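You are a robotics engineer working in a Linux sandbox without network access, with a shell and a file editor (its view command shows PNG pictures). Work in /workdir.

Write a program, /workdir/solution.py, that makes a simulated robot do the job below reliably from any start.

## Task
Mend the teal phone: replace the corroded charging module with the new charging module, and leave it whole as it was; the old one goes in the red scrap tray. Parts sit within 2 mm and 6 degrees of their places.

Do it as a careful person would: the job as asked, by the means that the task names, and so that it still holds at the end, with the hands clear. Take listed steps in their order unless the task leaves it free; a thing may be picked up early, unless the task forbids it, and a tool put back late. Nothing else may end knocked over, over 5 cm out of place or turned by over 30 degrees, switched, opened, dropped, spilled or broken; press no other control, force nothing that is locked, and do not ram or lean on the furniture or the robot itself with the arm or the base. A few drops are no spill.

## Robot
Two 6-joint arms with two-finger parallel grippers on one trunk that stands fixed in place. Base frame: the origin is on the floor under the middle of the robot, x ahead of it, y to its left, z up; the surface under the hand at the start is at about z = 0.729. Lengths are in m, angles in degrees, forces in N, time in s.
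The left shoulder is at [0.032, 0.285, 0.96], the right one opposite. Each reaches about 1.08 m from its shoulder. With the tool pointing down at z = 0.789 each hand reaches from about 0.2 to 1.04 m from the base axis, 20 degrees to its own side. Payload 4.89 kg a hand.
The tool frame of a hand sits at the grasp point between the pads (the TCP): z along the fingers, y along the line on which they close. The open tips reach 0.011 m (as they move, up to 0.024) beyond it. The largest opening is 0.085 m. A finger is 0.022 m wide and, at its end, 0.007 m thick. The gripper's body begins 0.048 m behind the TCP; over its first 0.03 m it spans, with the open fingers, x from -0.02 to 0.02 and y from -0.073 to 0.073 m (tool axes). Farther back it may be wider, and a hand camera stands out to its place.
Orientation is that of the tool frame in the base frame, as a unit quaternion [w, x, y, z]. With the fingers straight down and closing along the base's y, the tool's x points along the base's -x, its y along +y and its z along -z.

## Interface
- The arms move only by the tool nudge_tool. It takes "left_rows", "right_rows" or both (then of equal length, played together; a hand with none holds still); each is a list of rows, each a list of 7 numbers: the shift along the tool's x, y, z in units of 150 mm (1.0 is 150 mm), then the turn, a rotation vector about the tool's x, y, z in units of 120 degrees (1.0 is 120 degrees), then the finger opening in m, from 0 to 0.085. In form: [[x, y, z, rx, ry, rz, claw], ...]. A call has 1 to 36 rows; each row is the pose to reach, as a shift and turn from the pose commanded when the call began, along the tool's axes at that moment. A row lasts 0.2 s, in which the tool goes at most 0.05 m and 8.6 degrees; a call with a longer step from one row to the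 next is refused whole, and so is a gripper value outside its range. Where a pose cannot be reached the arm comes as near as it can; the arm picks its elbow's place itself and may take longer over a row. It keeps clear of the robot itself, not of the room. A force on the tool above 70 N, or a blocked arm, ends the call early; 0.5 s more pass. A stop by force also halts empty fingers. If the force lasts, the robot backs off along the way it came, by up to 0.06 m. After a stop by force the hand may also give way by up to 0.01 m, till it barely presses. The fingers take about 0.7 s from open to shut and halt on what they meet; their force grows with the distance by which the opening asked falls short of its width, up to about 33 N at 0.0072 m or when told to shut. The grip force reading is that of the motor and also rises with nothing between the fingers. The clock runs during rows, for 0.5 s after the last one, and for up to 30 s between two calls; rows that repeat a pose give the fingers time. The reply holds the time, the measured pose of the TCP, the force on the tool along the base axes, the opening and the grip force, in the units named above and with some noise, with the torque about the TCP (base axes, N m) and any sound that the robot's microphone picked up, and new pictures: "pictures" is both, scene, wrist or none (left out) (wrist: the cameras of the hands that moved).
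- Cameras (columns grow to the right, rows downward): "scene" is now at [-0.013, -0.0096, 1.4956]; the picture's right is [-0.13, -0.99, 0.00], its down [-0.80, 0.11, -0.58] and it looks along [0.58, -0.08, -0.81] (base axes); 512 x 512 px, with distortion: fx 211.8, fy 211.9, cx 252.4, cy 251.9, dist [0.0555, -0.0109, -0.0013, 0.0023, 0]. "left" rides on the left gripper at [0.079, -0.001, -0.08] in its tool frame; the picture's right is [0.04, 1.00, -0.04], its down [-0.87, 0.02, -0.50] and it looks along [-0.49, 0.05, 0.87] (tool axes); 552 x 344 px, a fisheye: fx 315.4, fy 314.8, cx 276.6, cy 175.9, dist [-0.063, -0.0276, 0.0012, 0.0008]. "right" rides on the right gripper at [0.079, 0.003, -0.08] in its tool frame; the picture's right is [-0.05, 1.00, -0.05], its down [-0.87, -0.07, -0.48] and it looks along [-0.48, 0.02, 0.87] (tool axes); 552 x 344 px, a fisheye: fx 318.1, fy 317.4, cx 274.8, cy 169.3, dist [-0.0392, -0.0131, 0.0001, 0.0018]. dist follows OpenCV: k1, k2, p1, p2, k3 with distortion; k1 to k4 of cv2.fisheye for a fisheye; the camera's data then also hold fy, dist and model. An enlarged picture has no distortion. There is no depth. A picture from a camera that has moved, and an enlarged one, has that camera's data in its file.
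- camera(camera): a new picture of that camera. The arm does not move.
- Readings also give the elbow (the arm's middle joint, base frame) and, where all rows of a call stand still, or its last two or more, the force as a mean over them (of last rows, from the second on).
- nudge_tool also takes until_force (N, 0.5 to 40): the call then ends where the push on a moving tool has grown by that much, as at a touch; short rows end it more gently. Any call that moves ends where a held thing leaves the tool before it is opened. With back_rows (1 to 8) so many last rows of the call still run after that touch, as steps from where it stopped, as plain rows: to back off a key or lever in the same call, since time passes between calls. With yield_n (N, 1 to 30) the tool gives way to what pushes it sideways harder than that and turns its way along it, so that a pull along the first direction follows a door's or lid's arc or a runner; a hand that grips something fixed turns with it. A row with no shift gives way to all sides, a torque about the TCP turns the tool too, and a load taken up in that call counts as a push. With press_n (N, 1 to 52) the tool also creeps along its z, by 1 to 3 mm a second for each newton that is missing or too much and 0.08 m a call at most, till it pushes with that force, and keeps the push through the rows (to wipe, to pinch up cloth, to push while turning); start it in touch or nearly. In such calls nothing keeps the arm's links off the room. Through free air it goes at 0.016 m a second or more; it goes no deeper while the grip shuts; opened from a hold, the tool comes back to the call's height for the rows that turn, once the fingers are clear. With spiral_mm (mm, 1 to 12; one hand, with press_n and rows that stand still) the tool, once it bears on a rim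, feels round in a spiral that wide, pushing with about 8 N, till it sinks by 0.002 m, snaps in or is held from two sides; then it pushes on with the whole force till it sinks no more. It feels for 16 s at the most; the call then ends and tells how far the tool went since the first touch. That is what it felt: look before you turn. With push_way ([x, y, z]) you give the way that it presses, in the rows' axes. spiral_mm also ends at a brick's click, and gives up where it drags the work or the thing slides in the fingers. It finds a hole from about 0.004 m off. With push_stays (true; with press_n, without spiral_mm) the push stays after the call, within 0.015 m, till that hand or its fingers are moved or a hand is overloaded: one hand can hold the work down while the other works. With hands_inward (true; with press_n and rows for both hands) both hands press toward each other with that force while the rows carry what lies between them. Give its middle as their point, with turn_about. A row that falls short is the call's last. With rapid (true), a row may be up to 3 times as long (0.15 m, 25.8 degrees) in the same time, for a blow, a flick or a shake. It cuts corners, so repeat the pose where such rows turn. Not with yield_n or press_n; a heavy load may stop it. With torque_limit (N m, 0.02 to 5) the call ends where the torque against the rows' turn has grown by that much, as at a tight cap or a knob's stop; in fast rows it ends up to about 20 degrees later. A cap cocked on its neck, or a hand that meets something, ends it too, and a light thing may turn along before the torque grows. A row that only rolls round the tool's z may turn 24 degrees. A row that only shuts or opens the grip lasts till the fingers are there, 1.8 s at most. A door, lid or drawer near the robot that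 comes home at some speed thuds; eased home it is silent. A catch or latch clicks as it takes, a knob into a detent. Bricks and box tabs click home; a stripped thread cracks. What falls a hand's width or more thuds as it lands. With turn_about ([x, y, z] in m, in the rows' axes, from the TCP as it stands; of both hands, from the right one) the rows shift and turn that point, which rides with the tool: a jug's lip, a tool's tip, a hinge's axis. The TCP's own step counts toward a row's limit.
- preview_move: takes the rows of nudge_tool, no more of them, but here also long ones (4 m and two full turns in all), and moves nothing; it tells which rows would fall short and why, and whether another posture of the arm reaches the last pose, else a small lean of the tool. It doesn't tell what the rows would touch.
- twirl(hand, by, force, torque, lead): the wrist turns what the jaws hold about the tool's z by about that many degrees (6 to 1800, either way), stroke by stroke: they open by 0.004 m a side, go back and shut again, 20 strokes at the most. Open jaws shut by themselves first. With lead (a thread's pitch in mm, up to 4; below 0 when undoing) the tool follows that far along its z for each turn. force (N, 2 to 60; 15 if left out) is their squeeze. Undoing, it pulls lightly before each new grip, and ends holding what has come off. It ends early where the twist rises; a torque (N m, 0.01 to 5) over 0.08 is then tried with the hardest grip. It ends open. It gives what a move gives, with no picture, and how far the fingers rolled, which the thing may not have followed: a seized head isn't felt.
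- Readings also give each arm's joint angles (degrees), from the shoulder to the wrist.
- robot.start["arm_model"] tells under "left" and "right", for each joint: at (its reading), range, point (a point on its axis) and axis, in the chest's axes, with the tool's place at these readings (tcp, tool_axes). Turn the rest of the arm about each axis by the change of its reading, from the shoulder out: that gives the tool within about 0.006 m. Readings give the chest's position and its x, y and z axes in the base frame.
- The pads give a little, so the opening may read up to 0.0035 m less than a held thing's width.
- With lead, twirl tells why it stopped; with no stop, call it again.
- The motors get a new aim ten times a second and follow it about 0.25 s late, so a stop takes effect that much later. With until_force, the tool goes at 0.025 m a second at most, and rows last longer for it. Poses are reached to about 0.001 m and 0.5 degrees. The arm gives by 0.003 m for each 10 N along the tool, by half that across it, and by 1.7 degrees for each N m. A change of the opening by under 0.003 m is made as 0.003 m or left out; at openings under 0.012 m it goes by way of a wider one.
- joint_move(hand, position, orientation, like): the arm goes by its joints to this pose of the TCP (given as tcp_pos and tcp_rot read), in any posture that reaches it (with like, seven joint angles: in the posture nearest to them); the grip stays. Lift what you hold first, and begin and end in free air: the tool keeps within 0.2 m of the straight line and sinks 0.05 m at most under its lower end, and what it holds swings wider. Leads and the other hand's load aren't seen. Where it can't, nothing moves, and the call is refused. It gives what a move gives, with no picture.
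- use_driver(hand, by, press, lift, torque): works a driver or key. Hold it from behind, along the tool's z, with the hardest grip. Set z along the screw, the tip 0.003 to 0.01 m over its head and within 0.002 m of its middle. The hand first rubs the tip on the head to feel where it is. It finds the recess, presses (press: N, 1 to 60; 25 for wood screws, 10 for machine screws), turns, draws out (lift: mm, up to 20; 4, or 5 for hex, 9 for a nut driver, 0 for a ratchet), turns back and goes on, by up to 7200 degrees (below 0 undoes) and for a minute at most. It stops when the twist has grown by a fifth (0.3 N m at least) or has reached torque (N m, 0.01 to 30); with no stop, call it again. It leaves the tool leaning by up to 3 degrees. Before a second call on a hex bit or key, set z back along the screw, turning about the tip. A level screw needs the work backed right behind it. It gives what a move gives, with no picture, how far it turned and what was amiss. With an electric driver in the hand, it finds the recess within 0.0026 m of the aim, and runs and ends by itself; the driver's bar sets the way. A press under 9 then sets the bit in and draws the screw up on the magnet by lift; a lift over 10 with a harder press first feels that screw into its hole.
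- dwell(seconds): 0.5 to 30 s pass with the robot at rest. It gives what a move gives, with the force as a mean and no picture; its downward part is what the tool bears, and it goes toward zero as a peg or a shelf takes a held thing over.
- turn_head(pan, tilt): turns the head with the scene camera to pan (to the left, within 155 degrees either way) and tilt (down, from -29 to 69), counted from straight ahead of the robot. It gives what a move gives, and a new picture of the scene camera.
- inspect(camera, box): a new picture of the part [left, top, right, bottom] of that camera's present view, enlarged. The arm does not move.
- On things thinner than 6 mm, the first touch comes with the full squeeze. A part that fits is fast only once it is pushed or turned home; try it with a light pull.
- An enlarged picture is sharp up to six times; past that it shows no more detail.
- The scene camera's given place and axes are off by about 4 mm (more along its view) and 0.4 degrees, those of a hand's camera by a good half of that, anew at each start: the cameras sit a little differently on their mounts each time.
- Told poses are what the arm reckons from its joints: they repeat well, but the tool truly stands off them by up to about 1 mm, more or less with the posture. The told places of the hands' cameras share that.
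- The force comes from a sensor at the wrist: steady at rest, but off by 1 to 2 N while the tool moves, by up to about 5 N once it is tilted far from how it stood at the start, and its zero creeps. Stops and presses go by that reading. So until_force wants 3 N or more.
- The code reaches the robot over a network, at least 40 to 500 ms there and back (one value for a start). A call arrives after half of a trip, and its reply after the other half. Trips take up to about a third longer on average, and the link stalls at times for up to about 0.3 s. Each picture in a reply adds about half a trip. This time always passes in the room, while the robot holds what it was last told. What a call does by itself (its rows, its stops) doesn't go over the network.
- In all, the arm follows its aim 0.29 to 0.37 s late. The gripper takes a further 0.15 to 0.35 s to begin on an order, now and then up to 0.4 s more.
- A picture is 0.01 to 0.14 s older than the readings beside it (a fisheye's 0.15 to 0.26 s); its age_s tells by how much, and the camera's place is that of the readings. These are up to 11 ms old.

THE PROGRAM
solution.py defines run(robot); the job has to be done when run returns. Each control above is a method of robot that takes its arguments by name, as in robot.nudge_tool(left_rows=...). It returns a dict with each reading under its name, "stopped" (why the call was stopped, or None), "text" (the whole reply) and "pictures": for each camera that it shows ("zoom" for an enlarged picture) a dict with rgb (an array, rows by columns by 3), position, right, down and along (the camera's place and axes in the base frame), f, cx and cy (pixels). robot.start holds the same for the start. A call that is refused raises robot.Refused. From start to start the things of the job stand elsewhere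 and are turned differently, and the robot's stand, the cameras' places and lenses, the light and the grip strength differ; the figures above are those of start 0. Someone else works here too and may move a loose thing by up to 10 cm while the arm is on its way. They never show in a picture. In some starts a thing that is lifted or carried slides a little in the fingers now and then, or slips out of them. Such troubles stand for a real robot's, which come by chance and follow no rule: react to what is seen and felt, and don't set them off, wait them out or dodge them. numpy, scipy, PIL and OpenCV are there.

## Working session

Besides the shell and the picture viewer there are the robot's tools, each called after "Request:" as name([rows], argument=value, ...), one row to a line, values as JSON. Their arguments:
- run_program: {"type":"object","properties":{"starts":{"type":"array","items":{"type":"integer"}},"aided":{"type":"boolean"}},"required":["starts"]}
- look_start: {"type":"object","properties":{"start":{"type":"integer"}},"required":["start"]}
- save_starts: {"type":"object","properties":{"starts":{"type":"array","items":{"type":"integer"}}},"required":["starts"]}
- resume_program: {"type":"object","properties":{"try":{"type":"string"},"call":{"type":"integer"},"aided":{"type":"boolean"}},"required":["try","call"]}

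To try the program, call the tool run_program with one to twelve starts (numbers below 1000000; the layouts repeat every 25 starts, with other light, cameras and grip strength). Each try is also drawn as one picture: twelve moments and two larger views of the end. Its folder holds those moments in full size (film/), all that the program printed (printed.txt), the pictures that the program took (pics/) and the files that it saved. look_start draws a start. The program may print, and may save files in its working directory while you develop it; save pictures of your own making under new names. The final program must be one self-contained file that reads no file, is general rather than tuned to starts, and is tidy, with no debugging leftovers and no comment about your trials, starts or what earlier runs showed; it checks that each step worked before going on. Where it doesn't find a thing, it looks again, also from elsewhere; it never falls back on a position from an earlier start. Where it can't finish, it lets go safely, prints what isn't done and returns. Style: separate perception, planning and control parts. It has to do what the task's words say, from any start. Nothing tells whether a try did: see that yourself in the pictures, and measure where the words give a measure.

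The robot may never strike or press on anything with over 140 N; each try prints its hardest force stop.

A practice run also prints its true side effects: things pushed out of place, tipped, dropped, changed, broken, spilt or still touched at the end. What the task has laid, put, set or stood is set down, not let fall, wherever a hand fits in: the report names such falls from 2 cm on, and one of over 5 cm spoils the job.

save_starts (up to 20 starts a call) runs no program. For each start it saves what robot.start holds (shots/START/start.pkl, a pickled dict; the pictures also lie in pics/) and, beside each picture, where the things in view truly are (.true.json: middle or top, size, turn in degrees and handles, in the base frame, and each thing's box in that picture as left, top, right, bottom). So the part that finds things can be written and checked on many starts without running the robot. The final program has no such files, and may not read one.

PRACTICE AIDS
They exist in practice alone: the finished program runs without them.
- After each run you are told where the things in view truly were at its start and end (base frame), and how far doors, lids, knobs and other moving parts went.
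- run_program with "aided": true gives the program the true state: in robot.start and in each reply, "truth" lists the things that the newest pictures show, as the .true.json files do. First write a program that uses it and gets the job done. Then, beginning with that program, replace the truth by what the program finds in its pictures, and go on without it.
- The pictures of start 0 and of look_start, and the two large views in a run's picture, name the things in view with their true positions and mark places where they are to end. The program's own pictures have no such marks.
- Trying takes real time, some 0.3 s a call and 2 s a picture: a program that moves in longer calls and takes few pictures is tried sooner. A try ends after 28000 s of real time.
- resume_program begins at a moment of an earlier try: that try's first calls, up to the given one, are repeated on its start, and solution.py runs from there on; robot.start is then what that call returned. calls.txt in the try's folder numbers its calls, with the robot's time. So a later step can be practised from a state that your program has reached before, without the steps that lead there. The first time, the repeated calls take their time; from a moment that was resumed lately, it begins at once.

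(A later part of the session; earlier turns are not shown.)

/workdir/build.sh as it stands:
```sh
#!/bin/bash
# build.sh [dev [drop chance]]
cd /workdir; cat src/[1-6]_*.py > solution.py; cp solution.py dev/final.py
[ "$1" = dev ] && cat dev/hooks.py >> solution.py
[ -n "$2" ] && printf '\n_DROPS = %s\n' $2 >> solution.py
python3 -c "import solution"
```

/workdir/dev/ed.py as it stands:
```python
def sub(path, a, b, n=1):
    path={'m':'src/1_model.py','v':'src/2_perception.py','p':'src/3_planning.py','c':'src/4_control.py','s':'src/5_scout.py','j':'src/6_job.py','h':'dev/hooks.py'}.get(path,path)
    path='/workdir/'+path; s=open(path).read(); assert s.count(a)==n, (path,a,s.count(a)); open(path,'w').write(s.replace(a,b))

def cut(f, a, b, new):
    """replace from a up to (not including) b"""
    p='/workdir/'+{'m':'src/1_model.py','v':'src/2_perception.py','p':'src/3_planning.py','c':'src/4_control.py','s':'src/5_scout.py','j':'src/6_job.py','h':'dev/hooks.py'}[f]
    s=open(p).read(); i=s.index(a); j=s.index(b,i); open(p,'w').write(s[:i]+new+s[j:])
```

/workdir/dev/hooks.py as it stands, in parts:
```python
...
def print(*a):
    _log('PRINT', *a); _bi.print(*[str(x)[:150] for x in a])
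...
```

```bash
cd /workdir && PYTHONPATH=dev python3 - <<'E'
from ed import sub
sub('c','''        """Push straight down ever harder, from a touch, till something snaps or the force is reached."""
        start, rest = self.aim, self.force
        for _ in range(14):
            push = self.force - rest
            if "snap" in self.sounds or push[2] > most:
                break
''','''        """Push straight down ever harder, from a touch, till a step past a snap or till the force is reached."""
        start, rest, home = self.aim, self.force, False
        for _ in range(14):
            push = self.force - rest
            if home or push[2] > most:
                break
            home = "snap" in self.sounds
''')
E
./build.sh && md5sum solution.py && grep -n -A13 "def press(" solution.py && awk 'length>120' solution.py | head; python3 -m pyflakes solution.py 2>&1 | head; grep -n -i -e "open(" -e "debug" -e "trial" -e "truth" solution.py; sed -n 1,400p src/2_perception.py
```

```text
26ac7bafb08ae9f6ccd8094373a24b2c  solution.py
1188:    def press(self, most):
1189-        """Push straight down ever harder, from a touch, till a step past a snap or till the force is reached."""
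1190-        start, rest, home = self.aim, self.force, False
1191-        for _ in range(14):
1192-            push = self.force - rest
1193-            if home or push[2] > most:
1194-                break
1195-            home = "snap" in self.sounds
1196-            self.move(shifted(self.aim, (*push[:2] * self.SIDE_GIVE, -2.0 * MM)), pace=2.0 * MM)
1197-        self.move(raised(start, 2 * MM), pace=3 * MM)
1198-
1199-
1200-# ======================================================================================================
1201-# Looking round: perception for which the head or the hand has to move
python3.13: No module named pyflakes
# ======================================================================================================
# Perception
# ======================================================================================================

def told_pose(picture):
    """A camera's pose as the robot tells it: x right, y down, z along the view."""
    matrix = pose(picture["position"])
    axes = np.column_stack([picture["right"], picture["down"], picture["along"]])
    matrix[:3, :3] = Rotation.from_matrix(axes).as_matrix()
    return matrix


def chroma(rgb):
    logs = np.log(np.asarray(rgb, float) + 12)
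    return logs[..., [0, 2]] - logs[..., [1]]


class Camera:
    """Takes enlarged pictures of chosen places. It rides on the given hand, or else stands still."""

    def __init__(self, robot, name, picture, hand=None):
        self.robot, self.name, self.lens, self.hand = robot, name, picture, hand
        self.mount = inv(hand.pose) @ told_pose(picture) if hand else told_pose(picture)
        self.correction = np.eye(4)
        self.balance = np.ones(3)

    def pixels(self, points):
        """Where points lie in the camera's own, distorted picture."""
        local = apply(inv(self.hand.pose @ self.mount if self.hand else self.mount), points)
        flat = local[:, :2] / np.maximum(local[:, 2:], 1e-3)
        radius = np.linalg.norm(flat, axis=1, keepdims=True) + 1e-9
        k = self.lens.get("dist", (0, 0))
        if self.lens.get("model") == "fisheye":
            angle = np.arctan(radius)
            flat = flat * angle * (1 + k[0] * angle ** 2 + k[1] * angle ** 4) / radius
        else:
            flat = flat * (1 + k[0] * np.minimum(radius, 1.3) ** 2 + k[1] * np.minimum(radius, 1.3) ** 4)
        return flat * self.lens["f"] + (self.lens["cx"], self.lens["cy"])

    def look(self, points):
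        size = np.array(self.lens["rgb"].shape[1::-1])
        pixels = self.pixels(points)
        low = np.clip(np.floor(pixels.min(0)), 0, size - 24)
        high = np.clip(np.ceil(pixels.max(0)), low + 24, size)
        reply = ask(self.robot, "inspect", camera=self.name, box=[int(v) for v in (*low, *high)])
        return View(reply["pictures"]["zoom"], self)


class View:
    """An enlarged picture, free of distortion, with the camera's place."""

    def __init__(self, picture, camera):
        self.camera = camera
        self.told = told_pose(picture)
        self.focal, self.centre = picture["f"], np.array([picture["cx"], picture["cy"]])
        self.rgb = cv2.GaussianBlur(np.asarray(picture["rgb"], np.float32), (0, 0), 0.8)
        self.light = np.percentile(self.rgb.mean(2), 80)
        self.screens = [(camera.hand.pose, finger_boxes(camera.hand.width))] if camera.hand else []

    @property
    def pose(self):
        return self.told @ self.camera.correction

    @property
    def eye(self):
        return self.pose[:3, 3]

    def project(self, points, correction=None):
        local = apply(inv(self.pose if correction is None else self.told @ correction), points)
        return local[..., :2] / np.maximum(local[..., 2:], 1e-3) * self.focal + self.centre

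    def pixel_size(self, point):
        return apply(inv(self.pose), point)[2] / self.focal

    def slide(self, points, z):
        """The points at height z that look the same as the given ones."""
        return self.eye + (points - self.eye) * (z - self.eye[2]) / (points[..., 2:] - self.eye[2])

    def shows(self, points):
        """Which points lie in the picture and behind none of the screens, each a frame with boxes in it."""
        pixels = self.project(points)
        seen = ((pixels > 3) & (pixels < np.array(self.rgb.shape[1::-1]) - 4)).all(-1)
        for frame, boxes in self.screens:
            seen &= ~blocked(apply(inv(frame), points), apply(inv(frame), self.eye), boxes)
        return seen

    def colours(self, points):
        """The colours seen at a two-dimensional array of points."""
        pixels = self.project(points).astype(np.float32)
        seen = cv2.remap(self.rgb, pixels[..., 0], pixels[..., 1], cv2.INTER_LINEAR, borderMode=cv2.BORDER_REPLICATE)
        return seen * self.camera.balance

    def plan(self, centre, half, step):
        """A level grid of points (rows along x, columns along y) and the colours seen on it."""
        offsets = np.arange(-round(half / step), round(half / step) + 1) * step
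        points = np.stack(np.meshgrid(offsets, offsets, [0.0], indexing="ij"), -1)[:, :, 0] + centre
        return points, self.colours(points)

    def likeness(self, rgb, colour):
        """From 0 to 1, how well colours of this picture pass for a named one, be it paler or deeper."""
        seen, wanted = chroma(rgb), chroma(COLOURS[colour])
        strength = np.clip(seen @ wanted / (wanted @ wanted + 1e-9), 0.6, 1.8)
        miss = np.linalg.norm(seen - strength[..., None] * wanted, axis=-1) / (0.17 + 0.12 * np.linalg.norm(wanted))
        shade = np.log((rgb.mean(-1) + 12) / (self.light + 12))
        darkest, lightest = {"black": (-9, -0.65), "white": (-0.45, 9), "brown": (-1.3, -0.2)}.get(colour, (-1.6, 9))
        return np.exp(-0.5 * (miss ** 2 + ((shade - np.clip(shade, darkest, lightest)) / 0.2) ** 2))

    def colour_match(self, shape, place):
        """How well the picture bears a shape's colours where it would lie."""
        marks = []
        for colour, face in shape.faces:
            points = apply(place, face)
            if (seen := self.shows(points)).any():
                marks.append(self.likeness(self.colours(points[None, seen])[0], colour).mean())
            elif not marks:
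                return 0.0
        return np.sqrt(marks[0] * np.mean(marks))


@dataclass
class Sighting:
    pose: np.ndarray
    score: float


def best(sightings):
    return max(sightings, key=lambda sighting: sighting.score)


def edge_directions(rgb):
    """Edge strength (0 to 1) and doubled edge angle at each pixel, as complex numbers."""
    smooth = cv2.GaussianBlur(np.log(rgb + 25).astype(np.float32), (0, 0), 1.1)
    along_x, along_y = np.gradient(smooth, axis=(0, 1))
    edges = ((along_x + 1j * along_y) ** 2).sum(2)
    return edges / ((along_x ** 2 + along_y ** 2).sum(2) + 0.04 ** 2)


def search(view, shape, centre, half, yaws=range(-180, 180, 5)):
    """The likeliest level pose of a shape within a square of a picture, by its outline and its colours."""
    step = shape.radius / 32
    margin = 44
    grid, rgb = view.plan(centre, half + margin * step, step)
    edges = edge_directions(rgb) * view.shows(grid)
    size = [fft.next_fast_len(n) for n in edges.shape]
    spectrum = fft.fft2(edges.astype(np.complex64), size)
    candidates = []
    for yaw in yaws:
        place = pose(centre, yaw)
        points, seen, _ = shape.outline_from(apply(inv(place), view.eye))
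        flat = view.slide(apply(place, points[seen]), centre[2]) - centre
        cells = np.round(flat[:, :2] / step).astype(int) % size
        normals = shape.normals[seen] @ place[:3, :3].T
        template = np.zeros(size, np.complex64)
        np.add.at(template, tuple(cells.T), (normals[:, 0] + 1j * normals[:, 1]) ** 2 / len(normals))
        scores = fft.ifft2(spectrum * fft.fft2(template).conj()).real
        scores = scores[margin:len(grid) - margin, margin:len(grid) - margin]
        for _ in range(4):
            row, column = np.unravel_index(scores.argmax(), scores.shape)
            candidates.append((scores[row, column], grid[row + margin, column + margin], yaw))
            scores[max(row - 8, 0):row + 9, max(column - 8, 0):column + 9] = 0
    found = Sighting(pose(centre), 0.0)
    for outline_score, position, yaw in sorted(candidates, key=lambda candidate: -candidate[0]):
        if outline_score <= found.score:
            break
        place = pose(position, yaw)
        found = best([found, Sighting(place, outline_score * view.colour_match(shape, place))])
    return found


def resemblance(first, second):
    """From 0 to 1, how well two colours of one picture pass for the same surface."""
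    shade = np.log((first.mean(-1) + 12) / (second.mean(-1) + 12))
    return np.exp(-0.5 * (np.sum((chroma(first) - chroma(second)) ** 2, -1) / 0.18 ** 2 + shade ** 2 / 0.35 ** 2))


def trace_edges(view, points, normals, along, span, inside):
    """For each point, how far along its normal a face of the inside colour ends, and whether it clearly does."""
    step, flank = 0.7 * view.pixel_size(points.mean(0)), 5
    count = max(4, int(np.ceil(span / step)))
    offsets = np.arange(-count - flank, count + flank + 1) * step
    lines = points[:, None] + normals[:, None] * offsets[:, None]
    profile = np.mean([view.colours(lines + along[:, None] * k * step) for k in (-4, -2, 0, 2, 4)], 0)
    slope = 2 * np.linalg.norm(np.gradient(np.sqrt(profile + 4), axis=1), axis=2)[:, flank:-flank]
    within = resemblance(profile, inside[:, None])
    ends = 0.1 + within[:, :-2 * flank] * (1 - 0.6 * within[:, 2 * flank:])
    offsets = offsets[flank:-flank]
    crest = np.zeros_like(slope, bool)
    crest[:, 1:-1] = (slope[:, 1:-1] > slope[:, :-2]) & (slope[:, 1:-1] >= slope[:, 2:])
    merit = crest * slope ** 2 / (slope ** 2 + 0.5 ** 2) * ends * np.exp(-0.7 * (offsets / offsets[-1]) ** 2)
    peak = np.clip(merit.argmax(1), 1, 2 * count - 1)
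    before, top, after = (slope[np.arange(len(points)), peak + k] for k in (-1, 0, 1))
    fraction = np.clip(0.5 * (after - before) / np.maximum(2 * top - before - after, 1e-6), -0.5, 0.5)
    return offsets[peak] + fraction * step, crest.any(1) & (top > 0.25)


def sight_planes(view, shape, place, span, sunk):
    """Outline points of a shape, each with the plane through the eye and the edge seen near it.

    Also returns how many points were looked for. The wall feet of a sunk shape are taken to be hidden.
    """
    local, seen, foot = shape.outline_from(apply(inv(place), view.eye))
    usable = seen & view.shows(apply(place, local)) & ~(foot & sunk)
    if not usable.any():
        return np.zeros((0, 3)), np.zeros((0, 4)), 0
    faces = np.array([np.median(view.colours(apply(place, face)[None])[0], 0) for _, face in shape.faces])
    walls = view.colours(apply(place, local + np.outer(0.4 * shape.thick, (0, 0, 1)))[None])[0]
    inside = np.where(foot[:, None], walls, faces[shape.owners])[usable]
    points, normals = apply(place, local[usable]), shape.normals[usable] @ place[:3, :3].T
    along = np.cross(normals, place[:3, 2])
    offsets, clear = trace_edges(view, points, normals, along, span, inside)
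    planes = np.cross(points + normals * offsets[:, None] - view.eye, along)[clear]
    planes /= np.linalg.norm(planes, axis=1, keepdims=True)
    return local[usable][clear], np.column_stack([planes, planes @ view.eye]), usable.sum()


def fit(views, shape, guess, freedom, sunk=False, spans=(2.5, 1.5, 0.9, 0.6)):
    """Draw a shape's outline onto the edges in some pictures.

    freedom is how far the guess may be off, in its own frame: three shifts (mm) and three turns (degrees).
    The score is the share of the outline that was found, times the match of the colours.
    """
    unit = np.r_[np.multiply(freedom[:3], MM), np.radians(freedom[3:])]
    change, place = np.zeros(6), guess
    for span in spans:
        anchors, planes, sought = zip(*(sight_planes(view, shape, place, span * MM, sunk) for view in views))
        anchors, planes = np.vstack(anchors), np.vstack(planes)
        if len(anchors) < 15:
            return Sighting(guess, 0.0)
        for _ in range(7):
            miss = ((apply(place, anchors) * planes[:, :3]).sum(1) - planes[:, 3]) / MM
            across = planes[:, :3] @ place[:3, :3]
            slopes = np.column_stack([across, np.cross(anchors, across)]) * unit / MM
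            weighted = slopes.T / (1 + (miss / (0.3 * span)) ** 2) / (0.5 * span) ** 2
            change = change - np.linalg.solve(weighted @ slopes + np.eye(6), weighted @ miss + change)
            place = guess @ twist(change * unit)
    found = np.sum(np.abs(miss) < 0.35) / sum(sought)
    return Sighting(place, found * np.sqrt(max(view.colour_match(shape, place) for view in views)))


def fit_leaning(views, shape, guess, lean=10, sunk=False):
    """Fit a shape that may lean any way."""
    leans = [pose(pitch=pitch * lean, roll=roll * lean) for pitch, roll in ((0, 0), (1, 0), (-1, 0), (0, 1), (0, -1))]
    return best(fit(views, shape, guess @ lean, (6, 6, 10, 10, 10, 6), sunk) for lean in leans)


def recognise(view, shape, near, half, levels):
    """The likeliest pose of a shape that lies within a square round a point, at about one of some heights."""
    starts = [search(view, shape, view.slide(near, z), half).pose for z in levels]
    return fit_leaning([view], shape, best(fit_leaning([view], shape, start, lean=20) for start in starts).pose)


def triangulate(first, second, shape, guess, sunk):
    """Fit a shape to two pictures, from a pose that suits the first but may lie nearer or farther along its view."""
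    sight = guess[:3, 3] - first.eye
    start = best(fit([first, second], shape, shifted(guess, share * sight), (3, 3, 3, 10, 10, 6))
                 for share in np.linspace(-0.1, 0.1, 11))
    return fit_leaning([first, second], shape, start.pose, sunk=sunk)


def find_screw(view, near, half):
    """Where a bright screw head on a black clamp shows near a point and at its height, or None."""
    step, radius = 0.25 * MM, SCREW_RADIUS * MM
    grid, rgb = view.plan(near, half + 2 * radius, step)
    reach = round(2 * radius / step)
    disc = (np.hypot(*np.mgrid[-reach:reach + 1, -reach:reach + 1]) * step < radius).astype(np.float32)
    scores = cv2.matchTemplate(np.log(rgb.mean(2) + 12).astype(np.float32), disc, cv2.TM_CCOEFF_NORMED)
    row, column = np.unravel_index(scores.argmax(), scores.shape)
    if scores[row, column] < 0.7:
        return None
    centre = grid[row + reach, column + reach]
    angles = np.linspace(0, 2 * np.pi, 32, endpoint=False)
    normals = np.column_stack([np.cos(angles), np.sin(angles), 0 * angles])
    terms = np.column_stack([normals[:, :2], np.ones(len(angles))])
    for span in (1.2 * MM, 0.7 * MM):
        rim, head = centre + radius * normals, view.colours([[centre]])[0]
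        offsets, clear = trace_edges(view, rim, normals, np.cross(normals, (0, 0, 1)), span, head)
        if not (clear & view.shows(rim)).all():
            return None
        solution = np.linalg.lstsq(terms, offsets, rcond=None)[0]
        centre, radius = centre + (*solution[:2], 0), radius + solution[2]
    return centre if np.std(offsets - terms @ solution) < 0.09 * MM else None


def screw_marks(views, phone, scale):
    """Each screw of the holder that some pictures show, as a (view, screw, pixel)."""
    marks = [(view, screw, find_screw(view, apply(phone, screw * scale * MM), 0.021))
             for view in views for screw in SCREWS]
    return [(view, screw, view.project(point)) for view, screw, point in marks if point is not None]


def screws_near(view, points):
    """Those of some points near which a picture shows a screw head, and where it shows them."""
    pairs = [(point, find_screw(view, point, 0.012)) for point in points]
    return np.reshape([pair for pair in pairs if pair[1] is not None], (-1, 2, 3)).swapaxes(0, 1)


def survey_holder(marks, guess):
    """The phone's pose and size and the hand camera's true seat, from marks of the screws.

    Also returns the typical miss, in mm.
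    """
    unit = np.array([0.02, 0.02, 0.02, 10, 0.05, *[2 * MM] * 3, *np.radians([0.3] * 3)])

    def unpack(values):
        values = values * unit
        return guess @ pose(values[:3], values[3]), USUAL_SCALE + values[4], twist(values[5:])

    def misses(values):
        phone, scale, correction = unpack(values)
        return np.concatenate([(view.project(apply(phone, screw * scale * MM), correction) - pixel)
                               * view.pixel_size(phone[:3, 3]) / MM for view, screw, pixel in marks])

    solution = least_squares(lambda values: np.r_[misses(values) / 0.1, values], np.zeros(len(unit)), loss="soft_l1",
                             f_scale=2.0).x
    return (*unpack(solution), np.median(np.abs(misses(solution))))


def balance_white(view, phone):
    """Set a camera's colour balance by the bare sides of the grey holder and the board beside it."""
    points = [(x, y, z) for x in range(-60, 61, 10) for y, z in ((-75, -21), (-48, -4), (48, -4), (75, -21))]
    view.camera.balance = np.ones(3)
    rgb = view.colours(apply(phone, np.array(points) * MM)[None])[0] + 1
    view.camera.balance = 1 / np.clip(np.median(rgb / rgb.mean(1, keepdims=True), axis=0), 0.75, 1.3)


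def find_tray(view, centre, half):
    """The red tray (x along its length) within a square at half its height."""
    step = 2 * MM
    grid, rgb = view.plan(centre, half, step)
    tint = chroma(rgb)
    red = ((tint[..., 0] > 0.4) & (tint[..., 1] > -0.6 * tint[..., 0])).astype(np.float32)
    red = cv2.morphologyEx(red, cv2.MORPH_CLOSE, np.ones((5, 5), np.uint8))
    seen = view.shows(grid).astype(np.float32)
    offsets = np.stack([*np.mgrid[-40:41, -40:41], np.zeros((81, 81))], -1) * step
    most, found = 0.0, Sighting(pose(centre), 0.0)
    for yaw in range(-90, 90, 5):
        inside = (np.abs(apply(pose(yaw=-yaw), offsets))[..., :2] < np.multiply(TRAY_HALF, MM)).all(2)
        kernel = cv2.GaussianBlur((inside / inside.sum()).astype(np.float32), (0, 0), 2)
        evidence, share = (cv2.filter2D(layer, -1, kernel, borderType=cv2.BORDER_CONSTANT)
                           for layer in ((1.4 * red - 0.4) * seen, seen))
        peak = np.unravel_index(evidence.argmax(), evidence.shape)
        if evidence[peak] > most:
            most, found = evidence[peak], Sighting(pose(grid[peak], yaw), evidence[peak] / max(share[peak], 0.35))
    return found


def find_newcomer(before, view, colour, centre, half, known):
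    """Of the patches that an earlier picture lacks, the one most like a colour (x along its length), or None.

    The known things, each a (pose, half size), are left out.
    """
    step = 1.5 * MM
    grid, rgb = view.plan(centre, half, step)
    earlier = before.colours(grid)
    changed = resemblance(rgb, earlier * np.median(rgb / (earlier + 1), axis=(0, 1))) < 0.4
    changed &= view.shows(grid) & before.shows(grid)
    for place, size in known:
        changed &= outside(view.slide(grid, place[2, 3]), place, size) > 0.012
    count, labels = cv2.connectedComponents(changed.astype(np.uint8))
    likeness, patches = view.likeness(rgb, colour), []
    for label in range(1, count):
        points, marks = grid[labels == label], likeness[labels == label]
        if len(points) * (step / MM) ** 2 > 100 and (score := np.percentile(marks, 85)) > 0.33:
            length = np.linalg.eigh(np.cov(points[:, :2].T, aweights=marks ** 2))[1][:, 1]
            middle = np.average(points, axis=0, weights=marks ** 2)
            patches.append(Sighting(pose(middle, np.degrees(np.arctan2(length[1], length[0]))), score))
    return best(patches).pose if patches else None


def find_free_mat(view, centre, half):
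    """A grid on the bench, and how far each of its points lies from anything that is not bare green mat."""
    step = 3 * MM
    grid, rgb = view.plan(centre, half, step)
    tint = chroma(cv2.GaussianBlur(rgb, (0, 0), 1.0))
    greenness = -tint.sum(2)
    least = max(0.4 * np.percentile(greenness, 75), 0.06)
    green = (greenness > least) & (-tint[..., 0] > least / 2) & (np.abs(edge_directions(rgb)) < 0.8)
    green &= view.shows(grid)
    room = cv2.distanceTransform(np.pad(green, 1).astype(np.uint8), cv2.DIST_L2, 5)[1:-1, 1:-1]
    return grid.reshape(-1, 3), room.ravel() * step
```

```bash
cd /workdir && PYTHONPATH=dev python3 - <<'E'
from ed import sub
sub('c','start, rest, home = self.aim','start, rest, snapped = self.aim')
sub('c','if home or push[2] > most','if snapped or push[2] > most')
sub('c','home = "snap" in self.sounds','snapped = "snap" in self.sounds')
E
./build.sh && md5sum solution.py && cp solution.py old/final_074.py && rm -rf old/src_074 && cp -r src old/src_074 && python3 - <<'E'
import ast,re
s=open('/workdir/solution.py').read(); t=ast.parse(s)
names=set()
for n in ast.walk(t):
    if isinstance(n,(ast.FunctionDef,ast.ClassDef)): names.add(n.name)
    elif isinstance(n,ast.Name) and isinstance(n.ctx,ast.Store): names.add(n.id)
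    elif isinstance(n,ast.Attribute) and isinstance(n.ctx,ast.Store): names.add(n.attr)
    elif isinstance(n,ast.alias): names.add(n.asname or n.name)
print([n for n in names if len(re.findall(r'\b'+n+r'\b',s))<2], max(map(len,s.splitlines())))
E
tail -5 solution.py
```

```text
95fea088c5f23a80a454fab95443df71  solution.py
['run'] 120
    else:
        print("The phone is mended and the corroded module lies in the scrap tray.")
    with suppress(Setback):
        repair.let_go()
        repair.hand.withdraw()
```

Request:
run_program(starts=[500,501,502,503,504,505,506,507,508,509,510,511])

```text
start 500: the program ran to its end; ended at 590 s after 325 calls; force stops 0; side effects: none; picture: runs/074_start500/film.png
truly, at the start (base frame, m): phone body middle [0.61, 0.039, 0.76], turned -108.0 degrees; charging module middle [0.57, -0.068, 0.746], turned -83.0 degrees; teal back cover middle [0.61, 0.039, 0.764], turned -108.0 degrees; scrap top [0.636, -0.201, 0.741], turned 148.0 degrees; red scrap tray middle [0.636, -0.201, 0.747], turned 148.0 degrees; port repair parts board middle [0.63, 0.058, 0.736], turned -91.0 degrees; phone holder middle [0.61, 0.039, 0.747], turned -108.0 degrees; port repair leaflet middle [0.898, 0.04, 0.862], turned -94.0 degrees
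truly, at the end (base frame, m): phone body middle [0.61, 0.039, 0.76], turned -108.0 degrees; charging module middle [0.564, 0.053, 0.761], turned -108.0 degrees; teal back cover middle [0.61, 0.039, 0.764], turned -108.0 degrees; corroded charging module middle [0.639, -0.207, 0.743], turned -125.0 degrees; scrap top [0.637, -0.201, 0.741], turned 148.0 degrees
Trying again: the part has left the fingers
The phone is mended and the corroded module lies in the scrap tray.

start 501: the program ran to its end; ended at 541 s after 301 calls; force stops 0; side effects: none; picture: runs/074_start501/film.png
truly, at the start (base frame, m): phone body middle [0.671, -0.045, 0.765], turned -90.0 degrees; charging module middle [0.6, -0.148, 0.752], turned -95.0 degrees; teal back cover middle [0.671, -0.045, 0.769], turned -90.0 degrees; scrap top [0.671, -0.291, 0.746], turned 170.0 degrees; red scrap tray middle [0.671, -0.291, 0.752], turned 170.0 degrees; port repair parts board middle [0.673, -0.022, 0.742], turned -95.0 degrees; phone holder middle [0.671, -0.045, 0.752], turned -90.0 degrees
truly, at the end (base frame, m): phone body middle [0.671, -0.045, 0.765], turned -90.0 degrees; charging module middle [0.624, -0.045, 0.766], turned -90.0 degrees; teal back cover middle [0.671, -0.045, 0.769], turned -90.0 degrees; corroded charging module middle [0.666, -0.3, 0.748], turned 90.0 degrees; scrap top [0.672, -0.291, 0.746], turned 170.0 degrees
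The phone is mended and the corroded module lies in the scrap tray.

start 502: the program ran to its end; ended at 544 s after 307 calls; force stops 0; side effects: none; picture: runs/074_start502/film.png
truly, at the start (base frame, m): phone body middle [0.656, 0.053, 0.755], turned -78.0 degrees; charging module middle [0.6, -0.086, 0.741], turned -86.0 degrees; teal back cover middle [0.656, 0.053, 0.758], turned -78.0 degrees; scrap top [0.7, -0.172, 0.735], turned 151.0 degrees; phone holder middle [0.656, 0.053, 0.741], turned -78.0 degrees; port repair parts board middle [0.652, 0.052, 0.731], turned -86.0 degrees; red scrap tray middle [0.7, -0.172, 0.741], turned 151.0 degrees
truly, at the end (base frame, m): phone body middle [0.656, 0.053, 0.755], turned -78.0 degrees; charging module middle [0.609, 0.043, 0.755], turned -77.0 degrees; teal back cover middle [0.656, 0.053, 0.758], turned -78.0 degrees; corroded charging module middle [0.704, -0.177, 0.737], turned -120.0 degrees; scrap top [0.7, -0.172, 0.735], turned 151.0 degrees
The phone is mended and the corroded module lies in the scrap tray.

start 503: the program ran to its end; ended at 580 s after 308 calls; force stops 0; side effects: none; picture: runs/074_start503/film.png
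truly, at the start (base frame, m): phone body middle [0.69, 0.018, 0.768], turned -81.0 degrees; charging module middle [0.639, -0.098, 0.756], turned -115.0 degrees; teal back cover middle [0.69, 0.018, 0.772], turned -81.0 degrees; scrap top [0.7, -0.202, 0.75], turned -52.0 degrees; red scrap tray middle [0.7, -0.202, 0.756], turned -52.0 degrees; port repair parts board middle [0.695, 0.033, 0.746], turned -87.0 degrees; phone holder middle [0.69, 0.018, 0.755], turned -81.0 degrees; port repair leaflet middle [0.966, 0.088, 0.871], turned -86.0 degrees
truly, at the end (base frame, m): phone body middle [0.69, 0.018, 0.768], turned -81.0 degrees; charging module middle [0.646, 0.011, 0.769], turned -81.0 degrees; teal back cover middle [0.69, 0.018, 0.772], turned -81.0 degrees; corroded charging module middle [0.704, -0.205, 0.752], turned -140.0 degrees; scrap top [0.7, -0.202, 0.75], turned -52.0 degrees
The phone is mended and the corroded module lies in the scrap tray.

start 504: the program ran to its end; ended at 568 s after 301 calls; force stops 0; side effects: none; picture: runs/074_start504/film.png
truly, at the start (base frame, m): phone body middle [0.61, 0.043, 0.766], turned -72.0 degrees; charging module middle [0.564, -0.101, 0.753], turned -92.0 degrees; teal back cover middle [0.61, 0.043, 0.769], turned -72.0 degrees; scrap top [0.633, -0.192, 0.747], turned -91.0 degrees; red scrap tray middle [0.633, -0.192, 0.753], turned -91.0 degrees; phone holder middle [0.61, 0.043, 0.753], turned -72.0 degrees; port repair parts board middle [0.629, 0.032, 0.743], turned -92.0 degrees; port repair leaflet middle [0.902, 0.03, 0.868], turned -91.0 degrees
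truly, at the end (base frame, m): phone body middle [0.611, 0.043, 0.766], turned -72.0 degrees; charging module middle [0.566, 0.029, 0.767], turned -72.0 degrees; teal back cover middle [0.611, 0.043, 0.769], turned -72.0 degrees; corroded charging module middle [0.631, -0.195, 0.749], turned 180.0 degrees; scrap top [0.633, -0.192, 0.747], turned -91.0 degrees
The phone is mended and the corroded module lies in the scrap tray.

start 505: the program ran to its end; ended at 597 s after 318 calls; force stops 0; side effects: none; picture: runs/074_start505/film.png
truly, at the start (base frame, m): phone body middle [0.729, -0.086, 0.751], turned -75.0 degrees; charging module middle [0.664, -0.222, 0.738], turned 105.0 degrees; teal back cover middle [0.729, -0.086, 0.754], turned -75.0 degrees; scrap top [0.751, -0.34, 0.732], turned -171.0 degrees; red scrap tray middle [0.751, -0.34, 0.738], turned -171.0 degrees; phone holder middle [0.729, -0.086, 0.738], turned -75.0 degrees; port repair parts board middle [0.738, -0.101, 0.728], turned -94.0 degrees
truly, at the end (base frame, m): phone body middle [0.729, -0.086, 0.751], turned -75.0 degrees; charging module middle [0.685, -0.098, 0.752], turned -75.0 degrees; teal back cover middle [0.729, -0.086, 0.754], turned -75.0 degrees; corroded charging module middle [0.744, -0.332, 0.734], turned 90.0 degrees; scrap top [0.751, -0.34, 0.732], turned -171.0 degrees
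The phone is mended and the corroded module lies in the scrap tray.

start 506: the program ran to its end; ended at 603 s after 302 calls; force stops 0; side effects: none; picture: runs/074_start506/film.png
truly, at the start (base frame, m): phone body middle [0.631, 0.03, 0.758], turned -75.0 degrees; charging module middle [0.607, -0.09, 0.743], turned -102.0 degrees; teal back cover middle [0.631, 0.03, 0.761], turned -75.0 degrees; scrap top [0.697, -0.16, 0.737], turned 32.0 degrees; red scrap tray middle [0.697, -0.16, 0.743], turned 32.0 degrees; phone holder middle [0.631, 0.03, 0.744], turned -75.0 degrees; port repair parts board middle [0.657, 0.043, 0.733], turned -86.0 degrees
truly, at the end (base frame, m): phone body middle [0.631, 0.03, 0.758], turned -75.0 degrees; charging module middle [0.583, 0.018, 0.758], turned -75.0 degrees; teal back cover middle [0.631, 0.03, 0.761], turned -75.0 degrees; corroded charging module middle [0.691, -0.158, 0.739], turned 125.0 degrees; scrap top [0.697, -0.16, 0.737], turned 32.0 degrees
The phone is mended and the corroded module lies in the scrap tray.

start 507: the program ran to its end; ended at 604 s after 331 calls; force stops 0; side effects: none; picture: runs/074_start507/film.png
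truly, at the start (base frame, m): phone body middle [0.644, -0.036, 0.755], turned -102.0 degrees; charging module middle [0.589, -0.144, 0.741], turned -93.0 degrees; teal back cover middle [0.644, -0.036, 0.758], turned -102.0 degrees; scrap top [0.641, -0.247, 0.735], turned 4.0 degrees; red scrap tray middle [0.641, -0.247, 0.741], turned 4.0 degrees; port repair parts board middle [0.658, -0.02, 0.732], turned -93.0 degrees; phone holder middle [0.644, -0.036, 0.742], turned -102.0 degrees
truly, at the end (base frame, m): phone body middle [0.644, -0.036, 0.755], turned -102.0 degrees; charging module middle [0.598, -0.026, 0.756], turned -102.0 degrees; teal back cover middle [0.644, -0.036, 0.758], turned -102.0 degrees; corroded charging module middle [0.639, -0.241, 0.737], turned 89.0 degrees; scrap top [0.642, -0.247, 0.735], turned 4.0 degrees
Trying again: stopped in row 7 (right hand): the held thing left the tool; the commanded pose is now the measured one
Trying again: the fingers do not get down beside the corroded module
The phone is mended and the corroded module lies in the scrap tray.

start 508: the program ran to its end; ended at 550 s after 301 calls; force stops 0; side effects: none; picture: runs/074_start508/film.png
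truly, at the start (base frame, m): phone body middle [0.675, -0.054, 0.754], turned -76.0 degrees; charging module middle [0.599, -0.167, 0.741], turned -89.0 degrees; teal back cover middle [0.675, -0.054, 0.758], turned -76.0 degrees; scrap top [0.688, -0.27, 0.735], turned 99.0 degrees; red scrap tray middle [0.688, -0.27, 0.741], turned 99.0 degrees; phone holder middle [0.675, -0.054, 0.741], turned -76.0 degrees; port repair parts board middle [0.671, -0.04, 0.731], turned -93.0 degrees
truly, at the end (base frame, m): phone body middle [0.676, -0.053, 0.754], turned -76.0 degrees; charging module middle [0.63, -0.065, 0.755], turned -76.0 degrees; teal back cover middle [0.676, -0.053, 0.758], turned -76.0 degrees; corroded charging module middle [0.686, -0.276, 0.737], turned 180.0 degrees; scrap top [0.688, -0.27, 0.735], turned 99.0 degrees
The phone is mended and the corroded module lies in the scrap tray.

start 509: the program ran to its end; ended at 650 s after 305 calls; force stops 0; side effects: none; picture: runs/074_start509/film.png
truly, at the start (base frame, m): phone body middle [0.64, 0.074, 0.757], turned -92.0 degrees; charging module middle [0.621, -0.042, 0.743], turned -75.0 degrees; teal back cover middle [0.64, 0.074, 0.76], turned -92.0 degrees; scrap top [0.721, -0.122, 0.737], turned -103.0 degrees; red scrap tray middle [0.721, -0.122, 0.743], turned -103.0 degrees; phone holder middle [0.64, 0.074, 0.743], turned -92.0 degrees; port repair parts board middle [0.666, 0.088, 0.733], turned -83.0 degrees; port repair leaflet middle [0.931, 0.137, 0.859], turned -86.0 degrees
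truly, at the end (base frame, m): phone body middle [0.639, 0.073, 0.757], turned -91.0 degrees; charging module middle [0.593, 0.074, 0.757], turned -91.0 degrees; teal back cover middle [0.639, 0.073, 0.76], turned -91.0 degrees; corroded charging module middle [0.72, -0.127, 0.74], turned 85.0 degrees; scrap top [0.721, -0.122, 0.737], turned -103.0 degrees
Trying again: stopped in row 27 (right hand): the held thing left the tool; the commanded pose is now the measured one
The phone is mended and the corroded module lies in the scrap tray.

start 510: the program ran to its end; ended at 614 s after 338 calls; force stops 0; side effects: none; picture: runs/074_start510/film.png
truly, at the start (base frame, m): phone body middle [0.656, -0.026, 0.768], turned -108.0 degrees; charging module middle [0.591, -0.147, 0.755], turned -94.0 degrees; teal back cover middle [0.656, -0.026, 0.771], turned -108.0 degrees; scrap top [0.668, -0.291, 0.749], turned -75.0 degrees; red scrap tray middle [0.668, -0.291, 0.754], turned -75.0 degrees; phone holder middle [0.656, -0.026, 0.754], turned -108.0 degrees; port repair parts board middle [0.658, -0.022, 0.745], turned -93.0 degrees; port repair leaflet middle [0.924, -0.038, 0.869], turned -96.0 degrees
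truly, at the end (base frame, m): phone body middle [0.657, -0.026, 0.768], turned -108.0 degrees; charging module middle [0.612, -0.011, 0.768], turned -108.0 degrees; teal back cover middle [0.657, -0.026, 0.771], turned -108.0 degrees; corroded charging module middle [0.669, -0.296, 0.751], turned -165.0 degrees; scrap top [0.668, -0.291, 0.749], turned -75.0 degrees
Trying again: the fingers do not get down beside the back cover
The phone is mended and the corroded module lies in the scrap tray.

start 511: the program ran to its end; ended at 585 s after 308 calls; force stops 0; side effects: none; picture: runs/074_start511/film.png
truly, at the start (base frame, m): phone body middle [0.789, 0.096, 0.759], turned -104.0 degrees; charging module middle [0.758, -0.031, 0.746], turned -92.0 degrees; teal back cover middle [0.789, 0.096, 0.762], turned -104.0 degrees; scrap top [0.853, -0.117, 0.741], turned 21.0 degrees; phone holder middle [0.789, 0.096, 0.746], turned -104.0 degrees; port repair parts board middle [0.822, 0.098, 0.737], turned -89.0 degrees; red scrap tray middle [0.853, -0.117, 0.747], turned 21.0 degrees
truly, at the end (base frame, m): phone body middle [0.789, 0.096, 0.759], turned -104.0 degrees; charging module middle [0.746, 0.107, 0.759], turned -104.0 degrees; teal back cover middle [0.789, 0.096, 0.762], turned -104.0 degrees; corroded charging module middle [0.859, -0.114, 0.743], turned -61.0 degrees; scrap top [0.853, -0.117, 0.741], turned 21.0 degrees
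The phone is mended and the corroded module lies in the scrap tray.
```

```bash
cd /workdir; md5sum solution.py; cat dev/ends.py; python3 dev/ends.py 074 -6,-3,-1 /tmp/e.png
```

```text
95fea088c5f23a80a454fab95443df71  solution.py
import sys,glob,cv2,numpy as np
run=sys.argv[1]; idx=[int(i) for i in sys.argv[2].split(',')]
dirs=sorted(glob.glob(f'runs/{run}_start*'),key=lambda d:int(d.split('start')[1]))
tiles=[]
W,H=250,190
for d in dirs:
    z=sorted(glob.glob(d+'/pics/*_zoom.png'))
    for i in idx:
        im=cv2.imread(z[i]); s=min(W/im.shape[1],H/im.shape[0]); im=cv2.resize(im,None,fx=s,fy=s,interpolation=cv2.INTER_AREA)
        t=np.zeros((H,W,3),np.uint8); t[:im.shape[0],:im.shape[1]]=im[:H,:W]
        cv2.putText(t,d.split('start')[1]+f' {i}',(3,16),0,0.55,(0,255,255),2); tiles.append(t)
cols=2*len(idx)
while len(tiles)%cols: tiles.append(np.zeros((H,W,3),np.uint8))
cv2.imwrite(sys.argv[3],np.vstack([np.hstack(tiles[i:i+cols]) for i in range(0,len(tiles),cols)]))
```

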